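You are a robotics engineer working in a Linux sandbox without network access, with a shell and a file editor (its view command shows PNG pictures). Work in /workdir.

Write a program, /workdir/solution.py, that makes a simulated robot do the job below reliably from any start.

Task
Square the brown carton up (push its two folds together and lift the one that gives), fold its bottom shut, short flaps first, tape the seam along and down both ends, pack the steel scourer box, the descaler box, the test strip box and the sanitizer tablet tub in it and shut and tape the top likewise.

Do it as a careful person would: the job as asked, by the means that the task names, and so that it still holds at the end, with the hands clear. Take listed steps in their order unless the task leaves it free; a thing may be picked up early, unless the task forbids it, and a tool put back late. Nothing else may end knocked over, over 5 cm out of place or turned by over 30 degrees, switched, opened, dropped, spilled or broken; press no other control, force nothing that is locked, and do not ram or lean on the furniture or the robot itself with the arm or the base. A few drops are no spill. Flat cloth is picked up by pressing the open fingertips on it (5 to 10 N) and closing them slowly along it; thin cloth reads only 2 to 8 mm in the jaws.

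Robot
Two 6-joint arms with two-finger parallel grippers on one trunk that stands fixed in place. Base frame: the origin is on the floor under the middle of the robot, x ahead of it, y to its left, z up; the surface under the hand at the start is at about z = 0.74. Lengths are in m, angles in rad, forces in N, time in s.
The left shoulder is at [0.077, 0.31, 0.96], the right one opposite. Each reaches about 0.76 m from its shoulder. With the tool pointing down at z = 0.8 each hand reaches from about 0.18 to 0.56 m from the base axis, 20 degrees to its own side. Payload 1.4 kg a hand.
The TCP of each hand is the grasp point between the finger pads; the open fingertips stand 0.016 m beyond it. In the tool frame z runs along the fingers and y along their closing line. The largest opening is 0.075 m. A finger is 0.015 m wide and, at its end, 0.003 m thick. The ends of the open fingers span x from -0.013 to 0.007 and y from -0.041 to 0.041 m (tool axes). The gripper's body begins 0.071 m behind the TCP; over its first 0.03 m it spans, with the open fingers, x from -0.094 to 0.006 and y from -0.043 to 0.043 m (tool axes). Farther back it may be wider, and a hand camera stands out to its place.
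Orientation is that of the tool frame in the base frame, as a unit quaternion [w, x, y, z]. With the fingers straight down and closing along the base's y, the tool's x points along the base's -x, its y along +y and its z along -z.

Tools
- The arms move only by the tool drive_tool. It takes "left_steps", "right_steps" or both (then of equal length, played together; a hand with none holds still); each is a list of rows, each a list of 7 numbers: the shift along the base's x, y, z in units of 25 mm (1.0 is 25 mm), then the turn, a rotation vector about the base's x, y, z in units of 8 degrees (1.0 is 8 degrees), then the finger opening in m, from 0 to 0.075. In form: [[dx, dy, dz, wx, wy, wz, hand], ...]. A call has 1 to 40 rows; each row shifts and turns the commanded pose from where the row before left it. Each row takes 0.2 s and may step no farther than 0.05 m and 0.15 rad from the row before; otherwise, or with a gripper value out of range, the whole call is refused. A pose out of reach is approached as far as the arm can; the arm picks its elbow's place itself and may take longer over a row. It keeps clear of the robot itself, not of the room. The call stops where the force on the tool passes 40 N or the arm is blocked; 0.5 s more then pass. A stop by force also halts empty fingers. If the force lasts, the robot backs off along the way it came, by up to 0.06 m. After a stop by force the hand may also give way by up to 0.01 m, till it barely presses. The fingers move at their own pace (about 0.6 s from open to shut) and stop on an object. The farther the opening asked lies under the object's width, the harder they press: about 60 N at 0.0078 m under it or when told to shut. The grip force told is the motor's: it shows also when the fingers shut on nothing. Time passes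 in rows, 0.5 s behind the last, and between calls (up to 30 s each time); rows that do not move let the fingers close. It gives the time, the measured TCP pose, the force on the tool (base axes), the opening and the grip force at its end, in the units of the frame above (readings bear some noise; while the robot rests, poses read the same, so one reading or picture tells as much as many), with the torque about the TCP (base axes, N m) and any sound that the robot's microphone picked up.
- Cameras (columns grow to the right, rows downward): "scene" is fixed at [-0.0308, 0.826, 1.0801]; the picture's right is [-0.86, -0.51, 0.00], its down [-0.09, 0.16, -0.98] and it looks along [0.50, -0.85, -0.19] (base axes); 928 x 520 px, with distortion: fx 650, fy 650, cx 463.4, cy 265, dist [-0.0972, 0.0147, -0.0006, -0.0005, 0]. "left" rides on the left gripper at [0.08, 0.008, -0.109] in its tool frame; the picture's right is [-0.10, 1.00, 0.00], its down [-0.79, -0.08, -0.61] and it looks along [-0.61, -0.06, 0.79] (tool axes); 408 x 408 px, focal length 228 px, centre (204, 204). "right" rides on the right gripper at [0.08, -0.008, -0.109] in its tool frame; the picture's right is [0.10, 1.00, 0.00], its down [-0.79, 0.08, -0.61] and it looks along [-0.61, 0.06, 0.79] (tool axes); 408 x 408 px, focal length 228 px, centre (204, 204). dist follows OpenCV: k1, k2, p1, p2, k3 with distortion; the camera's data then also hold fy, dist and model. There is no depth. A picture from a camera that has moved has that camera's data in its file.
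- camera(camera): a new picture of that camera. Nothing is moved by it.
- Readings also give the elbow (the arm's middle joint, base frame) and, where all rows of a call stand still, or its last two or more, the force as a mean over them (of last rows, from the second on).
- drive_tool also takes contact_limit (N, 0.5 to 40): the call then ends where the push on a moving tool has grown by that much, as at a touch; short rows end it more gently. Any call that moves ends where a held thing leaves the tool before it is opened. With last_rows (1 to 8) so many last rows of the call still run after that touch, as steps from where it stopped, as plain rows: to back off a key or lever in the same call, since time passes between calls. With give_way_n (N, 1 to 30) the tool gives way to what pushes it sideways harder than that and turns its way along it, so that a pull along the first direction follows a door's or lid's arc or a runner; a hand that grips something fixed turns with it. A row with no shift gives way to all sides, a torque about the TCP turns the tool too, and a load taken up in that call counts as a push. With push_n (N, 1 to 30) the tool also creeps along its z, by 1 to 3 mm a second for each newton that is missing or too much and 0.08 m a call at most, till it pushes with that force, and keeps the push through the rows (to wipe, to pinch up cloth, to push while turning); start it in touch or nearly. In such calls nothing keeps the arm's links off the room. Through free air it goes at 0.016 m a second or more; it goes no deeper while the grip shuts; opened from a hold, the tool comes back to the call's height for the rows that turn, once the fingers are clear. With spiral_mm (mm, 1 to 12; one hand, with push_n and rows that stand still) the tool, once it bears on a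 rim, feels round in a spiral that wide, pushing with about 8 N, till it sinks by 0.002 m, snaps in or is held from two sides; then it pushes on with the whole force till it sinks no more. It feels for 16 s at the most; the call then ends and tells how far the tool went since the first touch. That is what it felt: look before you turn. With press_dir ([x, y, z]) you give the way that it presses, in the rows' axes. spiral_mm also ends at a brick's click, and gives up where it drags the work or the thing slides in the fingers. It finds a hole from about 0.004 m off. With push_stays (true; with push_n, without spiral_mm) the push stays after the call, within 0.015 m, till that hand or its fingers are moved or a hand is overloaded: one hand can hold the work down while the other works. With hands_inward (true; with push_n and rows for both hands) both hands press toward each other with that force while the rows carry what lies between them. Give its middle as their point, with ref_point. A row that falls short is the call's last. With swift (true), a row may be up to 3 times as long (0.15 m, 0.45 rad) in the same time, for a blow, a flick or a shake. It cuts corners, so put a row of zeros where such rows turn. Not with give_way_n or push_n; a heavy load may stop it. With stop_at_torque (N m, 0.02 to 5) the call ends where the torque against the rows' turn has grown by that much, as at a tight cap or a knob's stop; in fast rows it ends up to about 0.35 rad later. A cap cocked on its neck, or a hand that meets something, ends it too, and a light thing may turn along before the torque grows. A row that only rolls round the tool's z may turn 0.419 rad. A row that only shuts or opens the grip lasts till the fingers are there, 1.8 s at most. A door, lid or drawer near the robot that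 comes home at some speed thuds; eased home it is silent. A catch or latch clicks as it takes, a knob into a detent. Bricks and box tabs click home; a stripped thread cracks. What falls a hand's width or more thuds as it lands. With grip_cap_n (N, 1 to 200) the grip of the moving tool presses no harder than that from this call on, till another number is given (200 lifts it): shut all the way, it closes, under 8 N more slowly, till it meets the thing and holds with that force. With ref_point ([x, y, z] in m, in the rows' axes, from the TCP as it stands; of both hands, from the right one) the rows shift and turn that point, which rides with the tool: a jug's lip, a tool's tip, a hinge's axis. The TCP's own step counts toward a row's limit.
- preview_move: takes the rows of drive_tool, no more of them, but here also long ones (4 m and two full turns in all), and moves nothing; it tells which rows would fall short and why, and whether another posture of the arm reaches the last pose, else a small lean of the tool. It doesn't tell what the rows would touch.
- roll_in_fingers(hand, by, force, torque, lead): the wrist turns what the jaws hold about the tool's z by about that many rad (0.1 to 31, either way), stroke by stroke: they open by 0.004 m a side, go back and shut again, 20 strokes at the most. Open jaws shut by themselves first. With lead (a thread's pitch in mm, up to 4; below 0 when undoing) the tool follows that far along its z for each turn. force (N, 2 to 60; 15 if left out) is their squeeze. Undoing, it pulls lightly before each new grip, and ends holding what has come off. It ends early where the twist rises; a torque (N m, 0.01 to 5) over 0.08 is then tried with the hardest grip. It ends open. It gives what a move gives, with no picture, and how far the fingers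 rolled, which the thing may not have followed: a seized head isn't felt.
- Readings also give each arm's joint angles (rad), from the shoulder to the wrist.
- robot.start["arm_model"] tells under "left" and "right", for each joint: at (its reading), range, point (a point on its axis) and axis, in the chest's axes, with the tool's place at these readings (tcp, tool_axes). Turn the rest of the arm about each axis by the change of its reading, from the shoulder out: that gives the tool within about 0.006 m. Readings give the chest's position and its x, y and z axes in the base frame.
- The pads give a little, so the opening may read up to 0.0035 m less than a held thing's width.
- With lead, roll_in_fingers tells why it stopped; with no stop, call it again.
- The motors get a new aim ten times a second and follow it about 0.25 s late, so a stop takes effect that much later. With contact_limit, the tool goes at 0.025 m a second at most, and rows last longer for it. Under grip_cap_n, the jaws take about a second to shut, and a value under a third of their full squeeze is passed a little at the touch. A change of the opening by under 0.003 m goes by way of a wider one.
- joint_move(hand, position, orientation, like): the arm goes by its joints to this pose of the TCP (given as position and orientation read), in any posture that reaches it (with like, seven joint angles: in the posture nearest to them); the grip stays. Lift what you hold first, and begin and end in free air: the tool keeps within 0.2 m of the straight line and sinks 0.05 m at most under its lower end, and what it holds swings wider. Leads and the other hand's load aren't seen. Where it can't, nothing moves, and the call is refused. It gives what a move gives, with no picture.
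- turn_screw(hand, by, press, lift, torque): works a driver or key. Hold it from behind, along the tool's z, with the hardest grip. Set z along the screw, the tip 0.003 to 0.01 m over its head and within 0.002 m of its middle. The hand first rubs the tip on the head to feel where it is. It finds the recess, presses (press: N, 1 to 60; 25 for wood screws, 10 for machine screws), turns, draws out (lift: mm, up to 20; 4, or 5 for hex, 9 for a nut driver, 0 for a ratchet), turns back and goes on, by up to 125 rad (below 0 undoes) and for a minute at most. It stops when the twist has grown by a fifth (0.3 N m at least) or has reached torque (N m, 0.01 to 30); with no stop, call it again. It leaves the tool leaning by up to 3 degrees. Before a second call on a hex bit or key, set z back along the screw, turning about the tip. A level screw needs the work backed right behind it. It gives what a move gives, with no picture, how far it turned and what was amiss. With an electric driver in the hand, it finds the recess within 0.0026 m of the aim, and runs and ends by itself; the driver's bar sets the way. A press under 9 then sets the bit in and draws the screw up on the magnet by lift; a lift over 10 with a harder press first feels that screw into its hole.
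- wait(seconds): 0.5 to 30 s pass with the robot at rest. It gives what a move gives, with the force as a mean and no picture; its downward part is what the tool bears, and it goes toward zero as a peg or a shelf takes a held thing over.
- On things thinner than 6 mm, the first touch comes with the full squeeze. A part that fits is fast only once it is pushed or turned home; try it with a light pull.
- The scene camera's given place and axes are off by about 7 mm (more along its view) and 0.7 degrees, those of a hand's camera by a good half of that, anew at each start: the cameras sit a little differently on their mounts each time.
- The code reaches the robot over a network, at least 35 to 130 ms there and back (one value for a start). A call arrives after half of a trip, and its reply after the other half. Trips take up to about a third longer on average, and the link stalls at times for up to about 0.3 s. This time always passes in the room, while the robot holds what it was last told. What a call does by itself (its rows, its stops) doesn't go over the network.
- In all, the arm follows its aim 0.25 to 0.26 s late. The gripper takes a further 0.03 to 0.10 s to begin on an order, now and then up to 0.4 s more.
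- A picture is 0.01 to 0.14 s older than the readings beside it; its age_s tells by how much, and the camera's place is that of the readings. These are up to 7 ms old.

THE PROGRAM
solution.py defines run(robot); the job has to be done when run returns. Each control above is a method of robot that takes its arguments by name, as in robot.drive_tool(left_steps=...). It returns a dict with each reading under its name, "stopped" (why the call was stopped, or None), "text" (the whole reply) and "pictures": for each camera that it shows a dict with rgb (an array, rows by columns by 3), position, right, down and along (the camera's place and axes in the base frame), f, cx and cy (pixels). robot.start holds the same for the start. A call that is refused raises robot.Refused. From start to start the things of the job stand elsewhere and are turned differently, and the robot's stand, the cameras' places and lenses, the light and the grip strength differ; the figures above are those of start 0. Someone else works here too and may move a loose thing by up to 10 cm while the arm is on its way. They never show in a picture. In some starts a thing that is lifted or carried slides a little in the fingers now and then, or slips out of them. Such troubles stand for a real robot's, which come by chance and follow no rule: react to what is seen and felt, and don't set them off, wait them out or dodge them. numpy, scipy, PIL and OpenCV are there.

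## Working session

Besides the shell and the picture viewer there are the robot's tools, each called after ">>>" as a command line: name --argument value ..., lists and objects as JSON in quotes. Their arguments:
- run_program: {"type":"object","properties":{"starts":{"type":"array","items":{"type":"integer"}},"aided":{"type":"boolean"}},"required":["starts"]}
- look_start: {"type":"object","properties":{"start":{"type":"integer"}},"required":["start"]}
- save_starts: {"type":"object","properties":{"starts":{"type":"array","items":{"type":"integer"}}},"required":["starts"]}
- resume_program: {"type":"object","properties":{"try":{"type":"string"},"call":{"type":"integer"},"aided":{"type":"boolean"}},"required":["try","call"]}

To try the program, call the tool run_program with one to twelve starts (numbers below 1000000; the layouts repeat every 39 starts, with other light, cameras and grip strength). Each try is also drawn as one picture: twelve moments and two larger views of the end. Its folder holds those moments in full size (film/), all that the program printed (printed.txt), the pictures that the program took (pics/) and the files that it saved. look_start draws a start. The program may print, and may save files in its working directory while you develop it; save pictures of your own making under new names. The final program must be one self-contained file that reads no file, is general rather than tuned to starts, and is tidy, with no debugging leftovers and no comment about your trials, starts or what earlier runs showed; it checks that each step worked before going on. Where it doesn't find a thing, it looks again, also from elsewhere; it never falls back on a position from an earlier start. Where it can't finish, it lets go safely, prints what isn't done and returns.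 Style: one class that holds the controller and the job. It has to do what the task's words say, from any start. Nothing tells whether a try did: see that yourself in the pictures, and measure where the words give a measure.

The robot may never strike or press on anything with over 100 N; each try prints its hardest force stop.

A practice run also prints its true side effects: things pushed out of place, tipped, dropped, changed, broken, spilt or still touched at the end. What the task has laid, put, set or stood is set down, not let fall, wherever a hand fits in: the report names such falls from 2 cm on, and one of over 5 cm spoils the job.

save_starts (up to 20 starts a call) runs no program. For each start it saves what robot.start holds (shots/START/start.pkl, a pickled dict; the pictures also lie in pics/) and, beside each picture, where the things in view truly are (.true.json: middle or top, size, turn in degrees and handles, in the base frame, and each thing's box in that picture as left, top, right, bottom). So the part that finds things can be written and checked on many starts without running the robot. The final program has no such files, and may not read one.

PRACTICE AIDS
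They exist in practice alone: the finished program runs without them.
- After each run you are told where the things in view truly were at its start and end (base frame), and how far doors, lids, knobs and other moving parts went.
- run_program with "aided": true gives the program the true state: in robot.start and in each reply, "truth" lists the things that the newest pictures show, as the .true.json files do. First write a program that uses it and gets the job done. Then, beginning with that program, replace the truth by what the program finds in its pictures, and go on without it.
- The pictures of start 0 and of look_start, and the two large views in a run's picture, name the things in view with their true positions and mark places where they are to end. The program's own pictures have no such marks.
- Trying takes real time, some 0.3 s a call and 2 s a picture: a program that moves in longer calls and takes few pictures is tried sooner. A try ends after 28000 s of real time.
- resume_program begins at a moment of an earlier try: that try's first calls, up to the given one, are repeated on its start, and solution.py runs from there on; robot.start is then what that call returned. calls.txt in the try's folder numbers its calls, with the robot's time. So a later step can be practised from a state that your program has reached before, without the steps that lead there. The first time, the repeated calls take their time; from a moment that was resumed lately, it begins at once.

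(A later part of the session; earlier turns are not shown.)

```bash
cd /workdir && cat src/c_see.py src/d_fold.py
```

```text
    # ------------------------------------------------------------------ cameras and calibration

    def look(self, hand):
        """A picture of a hand's camera, with the camera's place in the tool and in the room."""
        view = dict(self.robot.camera(camera=hand)['pictures'][hand], hand=hand, joints=self.read_joints(hand))
        p, R, _ = forward(hand, view['joints'])
        view['mount'] = R.T @ (view['position'] - p), R.T @ np.c_[view['right'], view['down'], view['along']]
        view['eye'] = self.eye(view)
        return view

    def mounted(self, view, errors):
        place, axes = view['mount']
        return place + axes @ errors[9:12], axes @ turn(errors[12:15])

    def eye(self, view, errors=None):
        errors = self.errors[view['hand']] if errors is None else errors
        p, R = self.place(view['hand'], view['joints'], errors=errors)
        place, axes = self.mounted(view, errors)
        return p + R @ place, R @ axes

    def own_hand(self, view):
        """Mask of the open gripper in its own camera's picture."""
        shape = HAND_OUTLINE if view['hand'] == 'right' else HAND_OUTLINE * [-1, 1] + [407, 0]
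        mask = cv2.fillPoly(np.zeros(view['rgb'].shape[:2], np.uint8), [np.int32(shape)], 1)
        return cv2.dilate(mask, np.ones((9, 9), np.uint8))

    def fit_eye(self, view, slabs, reaches):
        """The camera pose that lays the blocks' silhouette on the picture's brown, and how well that fits."""
        score, hidden = brownness(view['rgb']), self.own_hand(view)
        position, axes = view['eye']
        shift = np.zeros(6)

        def shifted(x):
            return position + x[:3], turn(x[3:]) @ axes

        for reach in reaches:
            places, normals, pixels = outline(view, slabs, shifted(shift))
            if len(places) < 30:
                return None
            offsets, found = find_edges(score, hidden, pixels, normals, reach)
            if found.sum() < 30:
                return None
            points, normals = on_edges(slabs, places[found]), normals[found]
            seen = pixels[found] + normals * offsets[found, None]
            leeway = np.repeat([0.03 if reach < 10 else 0.003, 0.1], 3)
            fit = least_squares(lambda x: np.r_[((project(view, points, shifted(x)) - seen) * normals).sum(1), x / leeway],
                                shift, loss='cauchy' if reach < 20 else 'soft_l1', f_scale=max(0.7, reach / 6))
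            shift = fit.x
        if np.median(np.abs(fit.fun[:-6])) > 0.3:
            return None
        spread = np.linalg.inv(fit.jac.T @ fit.jac) / 2 + np.diag(np.repeat([0.0007, 0.002], 3) ** 2)
        return shifted(shift), np.linalg.cholesky(np.linalg.inv(spread)).T

    def adjust(self, sightings, fingertips, flat):
        """Fit both arms' errors and the flat carton's pose to all sightings of it and of the fingertips."""
        leeway = np.r_[np.tile(np.r_[[0.012] * 3, [0.04] * 3, [0.03] * 3, 0.004, 0.004, 0.006, [0.007] * 3], 2), 0.1, 0.1, 0.3]
        prior = np.r_[np.zeros(30), flat]

        def misfit(x):
            errors, parts = dict(zip(SIDE, x[:30].reshape(2, 15))), []
            for view, then, (position, axes), weight in sightings:
                back = rz(then[2] - x[32])
                p, R = self.eye(view, errors[view['hand']])
                p = back @ (p - [x[30], x[31], 0]) + [then[0], then[1], 0]
                parts.append(weight @ np.r_[p - position, turn_vector(back @ R @ axes.T)])
            for view, pixels in fingertips:
                points = TIP_POINTS * [1, -SIDE[view['hand']], 1]
                parts.append((project(view, points, self.mounted(view, errors[view['hand']])) - pixels).ravel() / 0.8)
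            for hand, joints in self.first_joints.items():
                parts.append((self.place(hand, joints, errors=errors[hand])[0] - forward(hand, joints)[0]) / [0.004, 0.004, 0.003])
            return np.concatenate([*parts, (x - prior) / leeway])

        fit = least_squares(misfit, np.r_[self.errors['left'], self.errors['right'], flat], x_scale=leeway, loss='soft_l1', f_scale=2)
        self.errors = dict(zip(SIDE, fit.x[:30].reshape(2, 15)))
        self.cov = np.linalg.inv(fit.jac.T @ fit.jac)
        return fit.x[30:], np.linalg.norm(fit.fun[:6 * len(sightings)].reshape(-1, 6), axis=1)

    # ------------------------------------------------------------------ the carton

    def model(self, **changes):
        return carton_model(**{**self.carton, **changes})

    def note_carton(self, **changes):
        """Keep the carton's state, and a block round it for the arms to keep clear of."""
        self.carton.update(changes)
        axes = rz(self.carton['yaw'])
        corners = self.model().reshape(-1, 3) @ axes
        self.obstacles['carton'] = [block(axes @ (corners.max(0) + corners.min(0)) / 2, np.ptp(corners, axis=0), axes)]

    def carton_axes(self):
        """The middle of the walls, the direction along the long walls to the right, and the one away from the robot."""
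        return self.model()[::3].mean((0, 1)), heading(self.carton['yaw']), heading(self.carton['yaw'] + np.pi / 2)

    def outward(self, hand, point):
        return unit((point - arm_base(hand)) * [1, 1, 0])

    def square_up(self):
        """Push the folds together, lift the one that gives and bend it well past square, since the card springs back."""
        flat, u, v = self.carton_axes()
        first = np.array([*flat[:2], self.carton['yaw']])
        last = self.free_spot(0.14, 0.145, first, (0.03, 0.06, 0.3))
        #        angle, share of the shift, push along the rising wall
        stages = ((2, 0, 7), (2, 0, 17), (7, 0, 17), (12, 0, 16), (22, 0, 13), (35, 0, 9), (50, 0, 7), (60, 0, 7), (65, 0.5, 7), (70, 1, 7),
                  (80, 1, 6), (92, 1, 6), (103, 1, 7), (113, 1, 7), (123, 1, 7), (131, 1, 7), (120, 1, 2), (107, 1, 2), (95, 1, 2))

        def plan(along, *lean):
            left, right = [], []
            for angle, share, push in stages:
                x, y, yaw = first + share * (last - first)
                u, v, t = heading(yaw), heading(yaw + np.pi / 2), rad(angle)
                fold = np.array([x, y, TABLE]) + along * v - (0.205 - 0.085 * share) * u
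                wall, way = np.cos(t) * u + np.sin(t) * UP, np.cos(t) * UP - np.sin(t) * u
                force = (0.6 + 1.5 * min(angle / 60, 1)) * (1 if push > 2 else 0.25) * way - push * wall
                middle = fold + (LENGTH * u + WIDTH * wall) / 2 - along * v
                there = self.model(x=middle[0], y=middle[1], yaw=yaw, corner=t)
                swing, tilt = blend(lean[6:], min(angle / 90, 1))
                R = rz(yaw + np.pi / 2 + rad(swing)) @ ry(-rad(tilt)) @ rx(rad(20)) @ DOWN
                right.append(dict(p=fold + (LENGTH - 0.013) * u + WIDTH * wall + 0.004 * UP, R=R, w=OPEN, at=OUTER_TIP, F=force))
                gone = len(right) > 12
                left.append(dict(p=fold + (0.07 * UP - 0.2 * u if gone else (0.012 * share - 0.002) * UP - 0.003 * u), w=0, at=TIP, avoid=there,
                                 R=pointing(u, *blend(lean[:6], share)), F=(-0.9 * (force @ u) * u - 3 * (1 - share) * UP) * (not gone)))
            return dict(left=left, right=right)

        paths = self.planned(plan, [0, 55, 20, 0, 50, 20, 0, 0, 5, 0, 5], [0.015, 10, 25, 40, 10, 25, 40, 8, 12, 8, 12], but=['carton', *ITEMS])
        left, right = paths['left'][0], paths['right'][0]
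        rest = np.zeros(3)
        outside = (right['p'] + 0.028 * u) * [1, 1, 0] + TABLE * UP
        self.travel(left=dict(left, p=left['p'] - 0.004 * u + 0.05 * UP, F=rest), right=dict(right, p=outside + 0.045 * UP, F=rest))
        self.move(0.005, left=dict(p=left['p'] - 0.004 * u - 0.004 * UP, at=TIP), right=dict(p=outside - 0.006 * UP, at=OUTER_TIP))
        lift = self.pose('right', OUTER_TIP)[0][2] - TABLE + 0.0115
        self.move(0.005, left=dict(F=-3 * UP, at=TIP), right=dict(p=outside - 0.012 * u + lift * UP, at=OUTER_TIP))
        self.settle('right', within=0.0007)
        self.move(0.004, right=dict(p=outside - 0.032 * u + lift * UP, at=OUTER_TIP))
        self.move(right=dict(F=-7 * u, at=OUTER_TIP))
        for hand, to in (('left', left), ('right', right)):
            found = (self.pose(hand, to['at'])[0] - to['p']) * [1, 1, hand == 'right']
            for point in paths[hand]:
                point['p'] = point['p'] + found
        self.follow(paths, 1, 3, step=0.005)
        self.follow(paths, 3, 16, step=0.01)
        self.reply = self.robot.wait(seconds=8)
        self.follow(paths, 16)
        self.move(0.008, right=dict(p=paths['right'][-1]['p'] + 0.015 * heading(last[2]) + 0.035 * UP, F=rest, at=OUTER_TIP))
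        self.note_carton(x=last[0], y=last[1], yaw=last[2], corner=np.pi / 2)

    def roll_over(self):
        """Squeeze the end walls, lift the carton and turn its near side up: two left fingertips turn it, a right one is its bearing."""
        middle, u, v = self.carton_axes()
        roll = self.carton['roll']
        first = np.array([*middle[:2], self.carton['yaw']])
        last = self.free_spot(0.16, 0.16, WORK_SPOT, (0.05, 0.06, 0.25))
        low, high = middle[2], TABLE + 0.185
        down = self.model(roll=roll - np.pi / 2)[::3].mean((0, 1))[2]
        #        height, share of the way, turn, gap, squeeze
        stages = ((low + 0.06, 0, 0, 0.04, 0), (low, 0, 0, 0.02, 0), (low, 0, 0, 0, 0), (low, 0, 0, 0, 8), (low + 0.03, 0, 0, 0, 8),
                  (high - 0.015, 0.1, 15, 0, 8), (high, 0.5, 45, 0, 8), (high - 0.005, 1, 75, 0, 8), (down + 0.02, 1, 90, 0, 8),
                  (down, 1, 90, 0, 8), (down, 1, 90, 0, 0), (down, 1, 90, 0.025, 0), (down + 0.04, 1, 75, 0.05, 0))

        def plan(cone, start, *bearing):
            left, right = [], []
            for height, share, turned, gap, squeeze in stages:
                x, y, yaw = first + share * (last - first)
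                u, v, p = heading(yaw), heading(yaw + np.pi / 2), np.array([x, y, height])
                lean = np.sin(rad(start - turned)) * v - np.cos(rad(start - turned)) * UP
                there = self.model(x=x, y=y, yaw=yaw, roll=roll - rad(turned))
                there += (height - there[::3].mean((0, 1))[2]) * UP * (squeeze > 0)
                left.append(dict(p=p - (END + gap) * u, R=frame(np.cos(rad(cone)) * u + np.sin(rad(cone)) * lean, lean), w=0.06, at=TIP,
                                 F=squeeze * u, avoid=there))
                right.append(dict(p=p + (END + gap) * u, R=pointing(-u, *blend(bearing, turned / 90)), w=0, at=TIP, F=-squeeze * u, avoid=there))
            return dict(left=left, right=right)

        paths = self.planned(plan, [35, 50] + [35, -45, 0] * 2, [8, 25] + [15, 15, 30] * 2, but=['carton'])
        self.travel(**{h: path[0] for h, path in paths.items()})
        self.follow(paths, 1, 2)
        self.follow(paths, 2, 4, step=0.008)
        self.follow(paths, 4, 9, step=0.02)
        self.follow(paths, 9, 12, step=0.008)
        self.follow(paths, 12)
        self.note_carton(x=last[0], y=last[1], yaw=last[2], roll=roll - np.pi / 2)

    def upper_end(self):
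        return 'top' if np.cos(self.carton['roll']) > 0 else 'bottom'

    def fold_short_flaps(self, furthest):
        """One hand each bends the short flaps in, well past level, so that they stay about level."""
        middle, u, v = self.carton_axes()
        end = self.upper_end()
        #        angle, gap, push
        stages = ((0, 0.03, 0), (0, 0, 0), (20, 0, 2.5), (45, 0, 5), (75, 0, 4.5), (105, 0, 4.5), (furthest - 20, 0, 4), (furthest, 0, 4),
                  (120, 0, 2), (90, 0, 0), (75, 0.03, 0), (70, 0.1, 0))
        models = [self.model(**{end: pairs(0, angle + 3)}) for angle, _, _ in stages]

        def plan(*lean):
            paths = {}
            for hand, ends in zip(SIDE, np.reshape(lean, (2, 6))):
                inward, paths[hand] = SIDE[hand] * u, []
                for (angle, gap, push), there in zip(stages, models):
                    flap, face = np.cos(rad(angle)) * UP + np.sin(rad(angle)) * inward, np.sin(rad(angle)) * UP - np.cos(rad(angle)) * inward
                    p = middle + (HEIGHT / 2 - 0.004) * UP - (END - BOARD / 2) * inward + 0.052 * flap + (BOARD / 2 + gap) * face
                    paths[hand].append(dict(p=p, R=pointing(inward, *blend(ends, angle / furthest)), w=0, at=TIP, F=-push * face, avoid=there))
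            return paths

        paths = self.planned(plan, [35, 0, 0, 75, 0, 0] * 2, [25, 40, 60, 20, 40, 60] * 2, but=['carton'])
        self.travel(**{h: path[0] for h, path in paths.items()})
        self.follow(paths, 1, 8)
        self.reply = self.robot.wait(seconds=5)
        self.follow(paths, 8)
        self.note_carton(**{end: pairs(0, 90)})

    def fold_long_flaps(self):
        """The left hand bends the far flap in, the right hand the near one, just opposite each other."""
        middle, u, v = self.carton_axes()
        end = self.upper_end()
        #        angle, gap, push
        stages = ((0, 0.025, 0), (0, 0, 0), (10, 0, 5), *((angle, 0, 5.5) for angle in (20, 30, 40, 50, 62, 75, 89)), (70, 0, 2), (53, 0, 0), (50, 0.035, 0))
        models = [self.model(**{end: pairs(angle + 3, 90)}) for angle, _, _ in stages]

        def plan(along, *lean):
            paths = {}
            for hand, ends in zip(SIDE, np.reshape(lean, (2, 6))):
                inward, paths[hand] = -SIDE[hand] * v, []
                for (angle, gap, push), there in zip(stages, models):
                    flap, face = np.cos(rad(angle)) * UP + np.sin(rad(angle)) * inward, np.sin(rad(angle)) * UP - np.cos(rad(angle)) * inward
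                    p = middle + HEIGHT / 2 * UP + along * u - (FLANK - BOARD / 2) * inward + 0.06 * flap + (BOARD / 2 + gap) * face
                    paths[hand].append(dict(p=p, R=pointing(SIDE[hand] * u, *blend(ends, angle / 90)), w=0, at=TIP, way=-face, avoid=there,
                                            F=-push * (face + 0.2 * min(1, (90 - angle) / 25) * flap)))
            return paths

        paths = self.planned(plan, [-0.02, 45, -50, 0, 50, -20, 0, 45, -60, 0, 50, -30, 0], [0.02] + [25, 40, 60, 20, 40, 60] * 2, but=['carton'])
        self.travel(**{h: path[0] for h, path in paths.items()})
        self.follow(paths, 1, 2)
        self.settle(*SIDE, within=0.003, tries=2)
        if not self.push(paths, 2, 10):
            self.follow(paths, 1, 2)
            self.follow(paths, 0, 1)
            raise Failed('the long flaps catch on the short ones')
        self.reply = self.robot.wait(seconds=5)
        self.follow(paths, 10)
        self.note_carton(**{end: pairs(50, 90)})

    def turn_round(self):
        """Turn the shut carton by half a turn on the table: two fingertips push it round at opposite corners."""
        left_to_turn = np.pi
        while left_to_turn > rad(6):
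            middle, _, _ = self.carton_axes()
            yaw, height = self.carton['yaw'], self.obstacles['carton'][0][:, 2].max() - 0.022
            #           place of the fingertip on the carton, direction of its push
            contacts = [(rz(k * np.pi) @ place, rz(k * np.pi) @ way) for k in (0, 1)
                        for place, way in (([0.085, -FLANK, 0], [0, 1, 0]), ([END, 0.052, 0], [-1, 0, 0]))]
            facing = [(yaw + np.arctan2(-way[1], -way[0])) % (2 * np.pi) for _, way in contacts]
            place, way = contacts[np.argmin(facing)]
            stroke = min(left_to_turn, rad(127) - min(facing))
            shares = (0, 0, 0, 0.17, 0.33, 0.5, 0.67, 0.83, 1, 1, 1)
            offsets = ((0.02, 0.05), (0.02, 0), *[(0, 0)] * 7, (0.015, 0), (0.02, 0.05))
            models = [self.model(yaw=yaw + share * stroke) for share in shares]

            def plan(*lean):
                paths = {}
                for hand, ends in zip(SIDE, np.reshape(lean, (2, 6))):
                    paths[hand] = []
                    for share, (gap, lift), there in zip(shares, offsets, models):
                        axes = SIDE[hand] * rz(yaw + share * stroke)
                        p = np.r_[middle[:2], height + lift] + axes @ (place - gap * way)
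                        paths[hand].append(dict(p=p, R=pointing(self.outward(hand, p), *blend(ends, share)), w=0, at=TIP,
                                                F=0.7 * (gap == 0) * axes @ way, avoid=there))
                return paths

            paths = self.planned(plan, [60, 0, 0] * 4, [20, 40, 50] * 4, but=['carton'])
            self.travel(**{h: path[0] for h, path in paths.items()})
            self.follow(paths, 1)
            self.note_carton(yaw=yaw + stroke)
            self.find_carton()
            left_to_turn -= self.carton['yaw'] - yaw
        self.note_carton(yaw=self.carton['yaw'] - np.pi)
```

```bash
cd /workdir && cat src/e_tape.py src/f_pack.py
```

```text
    # ------------------------------------------------------------------ the tape gun

    def park(self, *hands):
        self.travel(**{hand: dict(q=rad([25 * SIDE[hand], 0, 78, 72, 0, 0])) for hand in hands})

    def note_gun(self, p, yaw):
        self.gun = p, yaw
        self.obstacles['gun'] = gun_slabs(p, yaw)

    def over_gun(self, grasp, p, yaw, back):
        point, R = grasp
        return dict(p=p + rz(yaw) @ (point - back * R[:, 2]), R=rz(yaw) @ R)

    def take_gun(self, grasp):
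        self.find_gun()
        self.travel(right=dict(self.over_gun(grasp, *self.gun, 0.07), w=0.06))
        self.move(0.015, right=self.over_gun(grasp, *self.gun, 0))
        self.settle('right', within=0.0015, tries=3)
        self.move(rows=3, right=dict(w=0))
        if abs(self.reply['right_width'] - HANDLE_WIDTH) > 0.004:
            raise Failed("the tape gun's handle is not in the fingers")
        point, R = self.grasp = grasp
        self.payload['right'] = GUN_WEIGHT, R.T @ (GUN_MIDDLE - point)
        self.held['right'] = np.c_[(GUN_BALLS[:, :3] - point) @ R, GUN_BALLS[:, 3]]
        del self.obstacles['gun']
        self.move(0.01, right=dict(p=self.aimed('right')[0] + 0.05 * UP))

    def put_gun(self, p, yaw):
        down = self.over_gun(self.grasp, p, yaw, 0)
        self.travel(right=dict(down, p=down['p'] + 0.05 * UP))
        self.move(0.008, right=dict(down, p=down['p'] - 0.002 * UP))
        self.payload['right'], self.held['right'] = (0.0, np.zeros(3)), np.zeros((0, 4))
        self.move(rows=3, right={})
        self.move(rows=3, right=dict(w=0.06))
        self.note_gun(p, yaw)
        self.move(0.02, right=self.over_gun(self.grasp, p, yaw, 0.08))

    def seam(self):
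        """The middle of the shut flaps' upper face, and the direction along the seam to the left."""
        middle, u, _ = self.carton_axes()
        return middle + (HEIGHT + BOARD) / 2 * UP, -u

    def rolling(self, along, height, push=(0, 0), steep=82):
        """The waypoint that has the gun's roller there, measured from the seam's middle, pushing along the seam and down."""
        top, way = self.seam()
        point, R = self.grasp
        c, s = np.cos(rad(steep)), np.sin(rad(steep))
        gun = np.c_[-c * way - s * UP, c * UP - s * way, np.cross(UP, way)]
        return dict(p=top + along * way + height * UP, R=gun @ R, at=R.T @ (ROLLER - point), F=push[0] * way - push[1] * UP)

    def hold_flaps(self):
        """Two left fingertips press the long flaps shut near their left end."""
        top, way = self.seam()
        end = self.upper_end()
        #        height, push, flap angle, opening
        stages = ((0.075, 0, 53, 0.066), (0.043, 0, 56, 0.066), (0.026, 6, 69, 0.05), (0.012, 8, 81, 0.042), (-0.001, 9, 91, 0.04))
        models = [self.model(**{end: pairs(angle, 90)}) for _, _, angle, _ in stages]

        def plan(dip, swing):
            return dict(left=[dict(p=top + 0.09 * way + height * UP, R=pointing(-way, dip, swing), w=opening, at=TIP, F=-push * UP, way=-UP, avoid=there)
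                              for (height, push, _, opening), there in zip(stages, models)])

        paths = self.planned(plan, [45, 0], [4, 5], but=['carton'])
        self.travel(left=paths['left'][0])
        self.follow(paths, 1, 2)
        if not self.push(paths, 2, within=0.004):
            raise Failed('the long flaps do not go down')
        self.note_carton(**{end: pairs(90, 90)})

    def back_carton(self):
        """One left fingertip on the top and one on the left wall keep the carton from sliding and from rearing."""
        top, way = self.seam()
        there = self.model()
        wall_tip = TIP + [0, OPEN / 2, 0]

        def plan(swing, tilt):
            R = turn(rad(tilt) * way) @ pointing(-way, 73, swing, -90)
            corner = top + END * way - OPEN * abs(R[2, 1]) * UP
            return dict(left=[dict(p=corner + gap * way + lift * UP, R=R, w=OPEN, at=wall_tip, avoid=there)
                              for gap, lift in ((0.015, 0.055), (0.015, 0.004), (0, 0))])

        paths = self.planned(plan, [0, 0], [5, 15], but=['carton'])
        self.travel(left=paths['left'][0])
        self.follow(paths, 1, step=0.008)
        self.move(left=dict(F=-5 * UP, at=TIP - [0, OPEN / 2, 0]))

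    def lift_left(self):
        self.move(left=dict(F=np.zeros(3)))
        self.move(0.02, left=dict(p=self.aimed('left')[0] + 0.02 * self.seam()[1] + 0.05 * UP))

    def tape_seam(self):
        """Roll tape from the right end of the seam to beyond its middle, and tear it off."""
        r = ROLLER_RADIUS
        self.travel(right=self.rolling(-0.115, 0.05))
        self.move(0.008, right=[self.rolling(-0.115, r), self.rolling(-0.115, r, (0, 7.5))])
        for along in (-0.08, -0.035, 0.015):
            self.move(0.006, right=self.rolling(along, r, (0.5, 7.5)))
        self.move(0.01, right=[self.rolling(0.015, r), self.rolling(0.01, 0.04)])
        self.move(0.02, right=self.rolling(-0.08, 0.07))

    def tape_end(self):
        """Roll tape up the right wall, round its edge and on to the seam, and tear it off."""
        r, way = ROLLER_RADIUS, self.seam()[1]
        self.travel(right=self.rolling(-END - r - 0.03, -0.065))
        self.move(0.008, right=self.rolling(-END - r, -0.065))
        #        along the seam, height, push along the seam and down
        stages = ((-END - r, -0.065, 7, 0), (-END - r, -0.035, 7, 0), (-END - r, -0.001, 7, 0), (-END - r + 0.004, 0.011, 3, 0),
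                  (-END + 0.004, r, 0.5, 1), (-END + 0.008, r, 0.5, 7.5), (-END + 0.05, r, 0.5, 7.5), (-END + 0.05, r, 0, 0))
        for along, height, *push in stages:
            self.move(0.006, right=self.rolling(along, height, push), left=dict(F=-0.9 * push[0] * way - 5 * UP, at=TIP))
        self.move(0.015, right=[self.rolling(-END + 0.04, 0.05), self.rolling(-END - 0.04, 0.07)])

    # ------------------------------------------------------------------ packing

    def note_item(self, name, p, yaw, size):
        self.items[name] = p, yaw, size
        self.obstacles[name] = [block(p + size[2] / 2 * UP, size, rz(yaw))]

    def gripping(self, name, p, yaw, tilt, shift, lean, lift, play):
        """The waypoint with the fingers about an item that stands there. The hand tilts toward its camera, along the item."""
        length, width, height = self.items[name][2]
        lift += max(height - 0.01, 0.02) + width / 2 * abs(rad(lean))
        return dict(p=p + shift * (length - width + 0.01) * heading(yaw) + lift * UP, w=min(OPEN, width + play),
                    R=rz(yaw) @ rx(rad(lean)) @ ry(-rad(tilt)) @ DOWN, spare=0.002, apart=True)

    def plan_carry(self, name, hand, setting_down, usual, spread, but):
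        """The best way for this hand to take the item and go on as `setting_down` says, and its worst shortfall."""
        p, yaw, size = self.items[name]
        out = self.outward(hand, p)
        ways, leeway = ([np.arctan2(out[1], out[0])], 50) if size[0] == size[1] else ([yaw, yaw + np.pi], 6)
        best = None, np.inf
        for way in (way for way in ways if heading(way) @ out > -0.6):
            def plan(tilt, shift, swing, lean, *rest):
                take = [dict(self.gripping(name, p, way + rad(swing), tilt, shift, lean, lift, 0.024), avoid=self.obstacles['carton']) for lift in (0.06, 0)]
                return {hand: take + setting_down(tilt, shift, *rest)}

            x, worst = self.choose(plan, [22, 0, 0, 0, *usual], [spread[0], 0.25, leeway, 4, *spread[1:]], but=[name, *but], tries=2)
            if worst < best[1]:
                best = plan(*x)[hand], worst
        return best

    def plan_stowing(self, name):
        """The right hand's way with the item from the table to its quarter of the carton."""
        middle, u, v = self.carton_axes()
        along, across = BERTHS[name]
        berth, yaw = np.r_[middle[:2], TABLE + 2 * BOARD] + along * u + across * v, self.carton['yaw'] + np.pi * (along < 0)
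        rim = HEIGHT + FLAP + BOARD
        walls = np.array([block(np.r_[middle[:2], TABLE + rim / 2] + (half + 0.03) * way, (0.06, 0.3, rim), np.c_[way, np.cross(UP, way), UP])
                          for half, out in ((LENGTH / 2, u), (WIDTH / 2, v)) for way in (out, -out)])

        def setting_down(tilt, shift, lean_above, lean):
            return [dict(self.gripping(name, berth, yaw, tilt, shift, angle, lift, 0.008), avoid=walls)
                    for angle, lift in ((lean_above, rim + 0.015), ((lean + lean_above) / 2, rim - 0.06), (lean, 0.05), (lean, 0))]

        return self.plan_carry(name, 'right', setting_down, [0, 0], [8, 9, 9], ['carton'])

    def plan_relay(self, name):
        """The left hand's way with the item to a free place from where the right hand can stow it."""
        p, yaw, size = self.items[name]
        spots = np.array([(x, y, TABLE + 0.03, 0.05) for x in np.arange(max(self.edge, 0.25) + 0.04, 0.46, 0.02) for y in np.arange(-0.08, 0.13, 0.02)])
        room = gaps(spots, self.slabs(name, 'table'))
        far = np.max([np.linalg.norm((spots[:, :3] - arm_base(hand))[:, :2], axis=1) for hand in SIDE], 0)
        order = [k for k in np.argsort(np.maximum(far, 0.43) - 3 * np.minimum(room, 0.035)) if room[k] > 0.01]
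        best, least = None, 0.9
        for k, way in itertools.product(order[:6:2], rad([-35, -70, 10])):
            spot = np.r_[spots[k, :2], TABLE]

            def setting_down(tilt, shift, lean, swing):
                return [self.gripping(name, spot, way + rad(swing), tilt, shift, lean, lift, 0.022) for lift in (0.06, 0.04, 0.02, 0)]

            path, worst = self.plan_carry(name, 'left', setting_down, [0, 0], [20, 3, 6], [])
            self.note_item(name, spot, way, size)
            worst = max(worst, self.plan_stowing(name)[1] if worst < least else 1)
            self.note_item(name, p, yaw, size)
            if worst < least:
                best, least = (path, spot, way), worst
            if least < 0.5:
                break
        return best

    def carry_item(self, name, hand, path):
        width = self.items[name][2][1]
        over, at, above, *lower, down = path
        self.travel(**{hand: over})
        self.move(0.012, **{hand: at})
        self.settle(hand, within=0.002, tries=2)
        self.move(rows=4, **{hand: dict(w=width - 0.006)})
        print('   grip', self.reply[hand + '_width'], self.reply[hand + '_gripper_force'], self.reply[hand + '_wrist_force'])
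        if self.reply[hand + '_width'] < width - 0.005:
            raise Failed(f'the {name} is not in the fingers')
        corners = self.obstacles.pop(name)[0]
        overhang = max(0, PLATFORM[..., 0].max() + 0.02 - corners[:, 0].min())
        corners = (corners - at['p']) @ at['R']
        self.held[hand] = np.c_[corners + 0.3 * (corners.mean(0) - corners), np.full(8, 0.012)]
        self.move(0.015, **{hand: [dict(p=at['p'] + [overhang, 0, lift]) for lift in (0.003, 0.06)]})
        print('   lifted', self.reply[hand + '_width'], self.reply[hand + '_wrist_force'], self.pose(hand)[0] - self.aimed(hand)[0])
        self.travel(**{hand: dict(above, w=self.opening[hand])})
        self.move(0.02, **{hand: [dict(to, w=self.opening[hand]) for to in lower]})
        self.move(0.008, **{hand: dict(p=down['p'])})
        self.st('   down', hand)
        self.move(rows=3, **{hand: dict(w=down['w'])})
        self.held[hand] = np.zeros((0, 4))
        self.move(0.02, **{hand: [*lower[::-1], above]})

    def draw_nearer(self, name):
        """Hook a left fingertip behind the nearer end of an item that is out of grasp, and draw it round."""
        p, yaw, (length, width, height) = self.items[name]
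        out = self.outward('left', p)
        along, across = (way * np.copysign(1, way @ out) for way in (heading(yaw), heading(yaw + np.pi / 2)))
        edge = p - 0.7 * (length - width) * along + width / 2 * across + (height - 0.014) * UP

        def plan(*lean):
            return dict(left=[dict(p=edge + pull * out + lift * UP, R=pointing(out, *lean), w=0, at=TIP)
                              for pull, lift in ((0.03, 0.045), (0.03, 0), (-0.05, 0), (-0.035, 0.06))])

        paths = self.planned(plan, [50, 0, 0], [8, 15, 45], but=[name])
        self.travel(left=paths['left'][0])
        self.follow(paths, 1, step=0.008)

    def pack_next(self, names):
        """Stow the first of these items that the right hand can take, or else bring one into its reach."""
        for name in names:
            path, worst = self.plan_stowing(name)
            if worst < 0.9:
                self.carry_item(name, 'right', path)
                return name
            relay = self.plan_relay(name)
            if relay:
                self.park('right')
                self.carry_item(name, 'left', relay[0])
                self.note_item(name, *relay[1:], self.items[name][2])
                break
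        else:
            self.park('right')
            self.draw_nearer(names[0])
        self.park('left')
        return None
```

```bash
cd /workdir && cat src/z_dev.py tmp/common.py b.sh r.sh dry.py tmp/hd.py; tail -40 solution.py
```

```text
import pickle, os, sys, traceback, time
np.set_printoptions(precision=4, suppress=True, linewidth=200)
class Spy:
    def __init__(s, r, n): s.r = r; s.n = n; s.start = r.start; s.Refused = r.Refused; s.last = []
    def __getattr__(s, k):
        def f(**kw):
            o = getattr(s.r, k)(**kw); s.n += 1
            if k == 'camera': s.last.append(o)
            else:
                s.last = []
                extra = [l for l in o['text'].split('\n') if not l.startswith(('left_', 'right_', 't:', 'chest', 'stops so far', 'stopped in', 'left joints', 'right joints'))]
                if extra or o['stopped']: print('  >>', s.n, o['stopped'] or '', *extra)
            return o
        return f
class Dev(CartonJob):
    dry = False
    def ck(s, name):
        d = {k: v for k, v in s.__dict__.items() if k not in ('robot',)}
        pickle.dump((s.robot.n, d), open(f'ck_{name}.pkl', 'wb')); print('CK', name, s.robot.n)
    def snap(s, *cams, keys=()):
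        for c in cams: s.robot.camera(camera=c)
        print('  pic', s.robot.n, end=' ')
        T = s.things()
        print(*[f"{n}" + (str(t.get('centre')) if 'now' not in t else '') + ''.join(f' {t[k]}' for k in ('now', 'yaw', 'tilt') if k in t) + ';' for n, t in sorted(T.items()) if any(k in n + '$' for k in keys)])
        return T
    def things(s): return {t['name'].replace('brown carton', 'bc'): t for o in s.robot.last for t in o.get('truth', [])}
    def st(s, tag, *hands, at=(0, 0, 0)):
        for h in hands:
            p, R = s.pose(h, at); p1, R1 = s.aimed(h, at)
            print(tag, h[0], s.robot.n, np.round(p, 3), 'e', np.round((p - p1) * 1e3).astype(int), np.round(np.degrees(turn_vector(R @ R1.T)), 1), 'F', s.reply[h + '_wrist_force'], 'w', s.reply[h + '_width'])
    def choose(s, plan, usual, *a, **k):
        t = time.time(); x, worst = CartonJob.choose(s, plan, usual, *a, **k); name = plan.__qualname__.split('.')[1]
        if name not in ('travel', 'plan_carry') or worst > .8 and name == 'travel' or worst < .9 and name == 'plan_carry': print('  plan', name, *(['%.3g' % v for v in x] if name != 'travel' else []), '| %.2f %.1fs' % (worst, time.time() - t), s.why(plan(*x), k.get('but', a[1] if len(a) > 1 else ())) if worst > .6 else '')
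        return x, worst
    def why(s, paths, but):
        out = []; balls = {h: s.balls(h, s.aim[h], s.opening[h]) for h in SIDE}
        for k, step in enumerate(zip(*paths.values())):
            for h, to in zip(paths, step):
                a = to['q'] if 'q' in to else s.solve(h, to['p'], to['R'], to.get('at', np.zeros(3)))[0]
                b = balls[h] = s.balls(h, a, to.get('w', s.opening[h])); l = np.r_[np.maximum(LOW + .16 - a, a + .16 - HIGH), .55 - a[2]] / .15
                out.append((l.max(), f'{h[0]}{k} J{l.argmax() + 1}')); w = np.maximum(b[:, 4], to.get('spare', -1))
                for n, sl in [*s.obstacles.items(), *([('avoid', to['avoid'])] if 'avoid' in to else [])]:
                    if n not in but: l = (w - gaps(b, np.array(sl))) / np.maximum(w, .008); out.append((l.max(), f'{h[0]}{k} {n[:8]} b{l.argmax()}'))
                l = (0.027 - gaps(b - np.r_[s.place(h, a)[0] - forward(h, a)[0], 0, 0], PLATFORM)) / 0.015; out.append((l.max(), f'{h[0]}{k} own b{l.argmax()}'))
            d = cdist(balls['left'][:, :3], balls['right'][:, :3]) - balls['right'][:, 3] - balls['left'][:, 3:4]; out.append((1 - d.min() / .025, f'{k} arms'))
        return '; '.join('%s %.1f' % (n, v) for v, n in sorted(out)[::-1][:3])
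class Aided(Dev):
    def find_carton(s):
        if s.dry: return
        T = s.snap('scene'); c = s.carton
        for a, b in (('bc left wall', 'bc right wall'), ('bc', 'bc back wall')):
            if a in T and b in T: p = (np.array(T[a]['centre']) + T[b]['centre']) / 2
        yaw = rad(T['bc']['yaw']); yaw += np.pi * np.round((c['yaw'] - yaw) / np.pi)
        print('  carton', p, round(np.degrees(yaw)), 'expected', np.round([c['x'], c['y']], 3), round(np.degrees(c['yaw'])), {n[3:].replace(' flap', ''): t['now'] for n, t in T.items() if t.get('now', 0) > 3})
        s.note_carton(x=p[0], y=p[1], yaw=yaw)
    def find_gun(s):
        if s.dry: return
        T = s.snap('scene', 'right')
        if 'red tape gun' in T: t = T['red tape gun']; print('  gun', t['centre'], t['yaw'], 'expected', s.gun); s.note_gun(np.array(t['centre']), rad(t['yaw']))
    def find_items(s, names):
        if s.dry: return
        T = s.snap('scene')
        for n in names:
            if n in T: t = T[n]; print('  ', n, t['centre'], t['yaw'], t.get('tilt')); s.note_item(n, np.r_[t['centre'][:2], TABLE], rad(t['yaw']), ITEMS[n])
    def free_spot(s, a, b, usual, spread): return np.array(usual, float)
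def Rx(d): return rx(rad(d))
def Ry(d): return ry(rad(d))
def Rz(d): return rz(rad(d))
def run(robot):
    n = 0; d = None
    if RESUME: n, d = pickle.load(open('/workdir/runs/%s/ck_%s.pkl' % RESUME, 'rb'))
    j = JOB(Spy(robot, n))
    if d: j.__dict__.update(d); j.reply = robot.start if 'left_position' in robot.start else j.reply
    try: script(j)
    except Exception: print(traceback.format_exc()[-400:])
JOB = Aided
def cal(j,s=8): j.errors=pickle.load(open('/workdir/tmp/err.pkl','rb'))[s]
def A(*x): return np.array(x,float)
def aimcam(j,h,target,eye,spins=range(-180,180,10)):
    """tool pose with camera at eye looking at target (target 17 deg off the tool axis)"""
    best=None; d=unit(np.array(target)-eye)
    for s in spins:
        R=frame(d,A(0.01,0.02,-1))@Rz(s)@Ry(15); a,m=j.solve(h,eye,R,A(.08,0,-.109))
        tip=j.place(h,a,TIP)[0]
        sc=min(m,.3)-.1*abs(a[5])-10*max(0,.81-tip[2])
        if m>.02 and (best is None or sc>best[0]): best=sc,a
    return best[1]
def tr(j,cam='scene',flaps='bottom'):
    j.robot.camera(camera=cam); T=j.things(); g=T.get('red tape gun',{})
    print('   T',*[f"{k[3]}{T[k]['centre']}" for k in ('bc right wall','bc left wall') if k in T],T['bc']['yaw'],T['bc']['tilt'],'gun',g.get('centre'),g.get('handles'),g.get('yaw'),g.get('tilt'))
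def items(j,s=8):
    T=pickle.load(open('/workdir/tmp/lay.pkl','rb'))[s]; j.items={}
    for n in ITEMS: j.note_item(n,A(*T[n]['centre'][:2],TABLE),rad(T[n]['yaw']),ITEMS[n])
def platform(j): j.obstacles['platform']=[block([-0.04, 0, 0.7], [0.404, 0.88, 0.32])]
#!/bin/bash
# ./b.sh <<E (RESUME=..., def script(j)) E  -> solution.py, then dry run
cat > tmp/script.py; cat src/[a-y]_*.py src/z_dev.py tmp/common.py tmp/script.py > solution.py; python3 dry.py $1
#!/bin/bash
# rebuild with the last script
cp tmp/script.py tmp/script0.py; ./b.sh $1 < tmp/script0.py
import os; os.environ["OPENBLAS_NUM_THREADS"]="1"
# kinematic dry run of solution.py: hands go exactly where they are aimed
import pickle,sys,os,io,contextlib,numpy as np
G={}; exec(compile(open('/workdir/solution.py').read(),'solution.py','exec'),G); os.chdir('/workdir/tmp')
class Any(dict):
    def __missing__(s,k): return {'now':90.,'centre':[.39,-.25,.8],'yaw':-90,'tilt':0}
def gripped():
    f=sys._getframe()
    while f:
        if f.f_code.co_name=='take_gun': return .022
        if 'width' in f.f_locals and f.f_code.co_name=='carry_item': return f.f_locals['width']
        f=f.f_back
    return 0.
class Fake:
    Refused=RuntimeError; n=0; rows=0; low={'left':(9,0),'right':(9,0)}
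    def __init__(s): s.start=pickle.load(open('/workdir/shots/%s/start.pkl'%(sys.argv[1] if len(sys.argv)>1 else 8),'rb'))
    def state(s):
        o=dict(s.start,stopped=None,text='t:')
        for h,sd in G['SIDE'].items():
            a=J.aim[h]; g=-sd; o[h+'_joint angles']=[g*a[0],a[1],0,a[2],a[3],np.pi/2-g*a[4],g*a[5]]; o[h+'_width']=max(J.opening[h],gripped())
            m=min((a-G['LOW']).min(),(G['HIGH']-a).min(),a[2]-.35)
            if m<s.low[h][0]: s.low[h]=(round(m,2),J.robot.n,np.degrees(a).round())
        return o
    def drive_tool(s,**k): s.n+=1; s.rows+=max(len(v) for n,v in k.items() if 'steps' in n); return s.state()
    def wait(s,**k): return s.state()
    def camera(s,camera): return s.start
r=Fake(); n=0; d=None
if G['RESUME']: n,d=pickle.load(open('/workdir/runs/%s/ck_%s.pkl'%G['RESUME'],'rb'))
J=G['JOB'](G['Spy'](r,n)); J.things=lambda: Any(); J.dry=True; J.ck=lambda n: 0
if d: J.__dict__.update(d)
try:
    J.st=lambda *a,**k: 0; J.snap=lambda *a,**k: Any(); G["script"](J)
    print('dry ok',r.n,'calls',round(r.rows*.2+r.n*.6),'s',r.low)
except Exception as e:
    import traceback; print('DRY FAIL',repr(e),[(f.lineno,f.name) for f in traceback.extract_tb(e.__traceback__)][1:4]); L=open('/workdir/solution.py').read().split('\n'); print(L[[f for f in traceback.extract_tb(e.__traceback__) if f.name=='script'][0].lineno-1][:160])
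import os; os.environ["OPENBLAS_NUM_THREADS"]="1"
import sys,glob
RESUME=None
exec(''.join(open(f).read() for f in sorted(glob.glob('/workdir/src/[a-y]_*.py')))+open('/workdir/src/z_dev.py').read()+open('/workdir/tmp/common.py').read())
class R0: start=pickle.load(open('/workdir/shots/8/start.pkl','rb'))
L=pickle.load(open('/workdir/tmp/lay.pkl','rb'))
def parked(j):
    for h in SIDE: j.aim[h]=rad([25*SIDE[h],0,78,72,0,0])
def Ry(d): return ry(rad(d))
def Rz(d): return rz(rad(d))
def run(robot):
    n = 0; d = None
    if RESUME: n, d = pickle.load(open('/workdir/runs/%s/ck_%s.pkl' % RESUME, 'rb'))
    j = JOB(Spy(robot, n))
    if d: j.__dict__.update(d); j.reply = robot.start if 'left_position' in robot.start else j.reply
    try: script(j)
    except Exception: print(traceback.format_exc()[-400:])
JOB = Aided
def cal(j,s=8): j.errors=pickle.load(open('/workdir/tmp/err.pkl','rb'))[s]
def A(*x): return np.array(x,float)
def aimcam(j,h,target,eye,spins=range(-180,180,10)):
    """tool pose with camera at eye looking at target (target 17 deg off the tool axis)"""
    best=None; d=unit(np.array(target)-eye)
    for s in spins:
        R=frame(d,A(0.01,0.02,-1))@Rz(s)@Ry(15); a,m=j.solve(h,eye,R,A(.08,0,-.109))
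        tip=j.place(h,a,TIP)[0]
        sc=min(m,.3)-.1*abs(a[5])-10*max(0,.81-tip[2])
        if m>.02 and (best is None or sc>best[0]): best=sc,a
    return best[1]
def tr(j,cam='scene',flaps='bottom'):
    j.robot.camera(camera=cam); T=j.things(); g=T.get('red tape gun',{})
    print('   T',*[f"{k[3]}{T[k]['centre']}" for k in ('bc right wall','bc left wall') if k in T],T['bc']['yaw'],T['bc']['tilt'],'gun',g.get('centre'),g.get('handles'),g.get('yaw'),g.get('tilt'))
def items(j,s=8):
    T=pickle.load(open('/workdir/tmp/lay.pkl','rb'))[s]; j.items={}
    for n in ITEMS: j.note_item(n,A(*T[n]['centre'][:2],TABLE),rad(T[n]['yaw']),ITEMS[n])
def platform(j): j.obstacles['platform']=[block([-0.04, 0, 0.7], [0.404, 0.88, 0.32])]
RESUME=None
def script(j):
    r=np.random.default_rng(1); out=[]; rb=j.robot.r
    def row(h,a,b,w): return [*((b[0]-a[0])/.025).tolist(),*(turn_vector(b[1]@a[1].T)/rad(8)).tolist(),w]
    k=0
    while k<200:
        az=r.uniform(-.9,1.1); R=pointing(heading(az),r.uniform(20,90),r.uniform(-40,40),r.uniform(-70,70)); z=r.uniform(.8,1.02); w=r.choice([0,.075]); b=A(.06,-.3,z)
        P=[j.command['right'],(b+.34*heading(az)+.03*UP,R)]+[(b+d*heading(az),R) for d in np.arange(.34,.12,-.006)]
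        P=[p for i,p in enumerate(P) if i<4 or j.solve('right',*p)[1]>.02]
        if not all(j.solve('right',*p)[1]>.02 for p in P[:4]): continue
        k+=1; t=rb.preview_move(right_steps=[row('right',a,b,w) for a,b in zip(P,P[1:])])['text']; out.append((P,w,t))
    pickle.dump(out,open('probe.pkl','wb'))
```

View /workdir/start0/pics/000_scene.png

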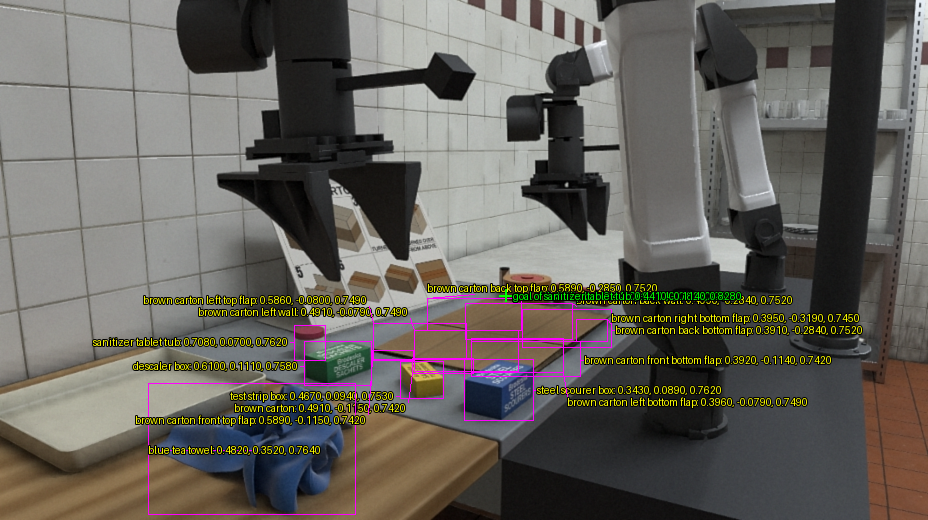

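```bash
cd /workdir && ls runs | tail -12; for r in 050_start8 051_start8 052_start8 053_start8; do echo == $r; sed -n '/^RESUME/,$p' runs/$r/solution.py 2>/dev/null; done; ls runs/050_start8
```

```text
043_start8
044_start8
045_start8
046_start8
047_start8
048_start8
049_start8
050_start8
051_start8
052_start8
053_start8
054_start8
== 050_start8
RESUME=('046_start8','upright')
def script(j):
    platform(j); items(j); j.edge=.21; todo=list(ITEMS)
    for k in range(9):
        j.find_items(todo); n=j.pack_next(todo)
        if n: todo.remove(n); j.find_carton(); j.snap('scene',keys=[n])
        if not todo: break
    j.park('right'); j.ck('packed'); j.snap('scene',keys=list(ITEMS))
    j.fold_short_flaps(132); j.find_carton(); j.ck('shorts')
    j.fold_long_flaps(); j.park('right'); j.find_carton(); j.ck('longs')
== 051_start8
RESUME=('050_start8','shorts')
def script(j):
    w=j.robot.wait; 
    class W:
        def __init__(s,r,t): s.r=r; s.t=t
        def __getattr__(s,k):
            if k!='wait': return getattr(s.r,k)
            def f(seconds):
                j.snap('scene',keys=['t top flap']); o=s.r.wait(seconds=s.t); j.snap('scene',keys=['t top flap']); return o
            return f
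    r=j.robot
    for t,top in ((25,136),(5,145),(5,145)):
        j.robot=W(r,t); j.fold_short_flaps(top); j.robot=r; j.snap('scene',keys=['t top flap']+list(ITEMS)); j.ck('s%d_%d'%(t,r.n))
    j.robot.wait(seconds=20); j.snap('scene',keys=['t top flap'])
== 052_start8
RESUME=('031_start8','up')
def script(j):
    platform(j); items(j); j.note_gun(A(.378,-.575,.769),rad(40)); j.carton={}; j.held={h:np.zeros((0,4)) for h in SIDE}
    j.obstacles={k:v for k,v in j.obstacles.items() if k in ('table','platform','gun',*ITEMS)}
    j.note_carton(x=.396,y=-.236,yaw=rad(-73),roll=-np.pi,corner=np.pi/2,bottom=pairs(0,0),top=pairs(0,0))
    for top in (134,139,144,149,158):
        j.fold_short_flaps(top); j.find_carton()
        try: j.fold_long_flaps(); j.find_carton(); break
        except Failed as e: print(e); j.find_carton()
== 053_start8
RESUME=('051_start8','s5_296')
def script(j):
    j.find_carton()
    def push(paths,first,last):
        j.follow(paths,2,3)
        for F in (6,6,6,9,9,9,9):
            j.move(**{h:dict(p[2],F=F*p[2]['way']) for h,p in paths.items()}); j.robot.wait(seconds=6)
            T=j.snap('scene',keys=['top flap'])
            if T['bc front top flap']['now']>20 and not j.dry: break
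        return False
    j.push=push
    try: j.fold_long_flaps()
    except Failed as e: print(e)
calls.txt
ck_packed.pkl
ck_shorts.pkl
film
film.png
pics
printed.txt
solution.py
```

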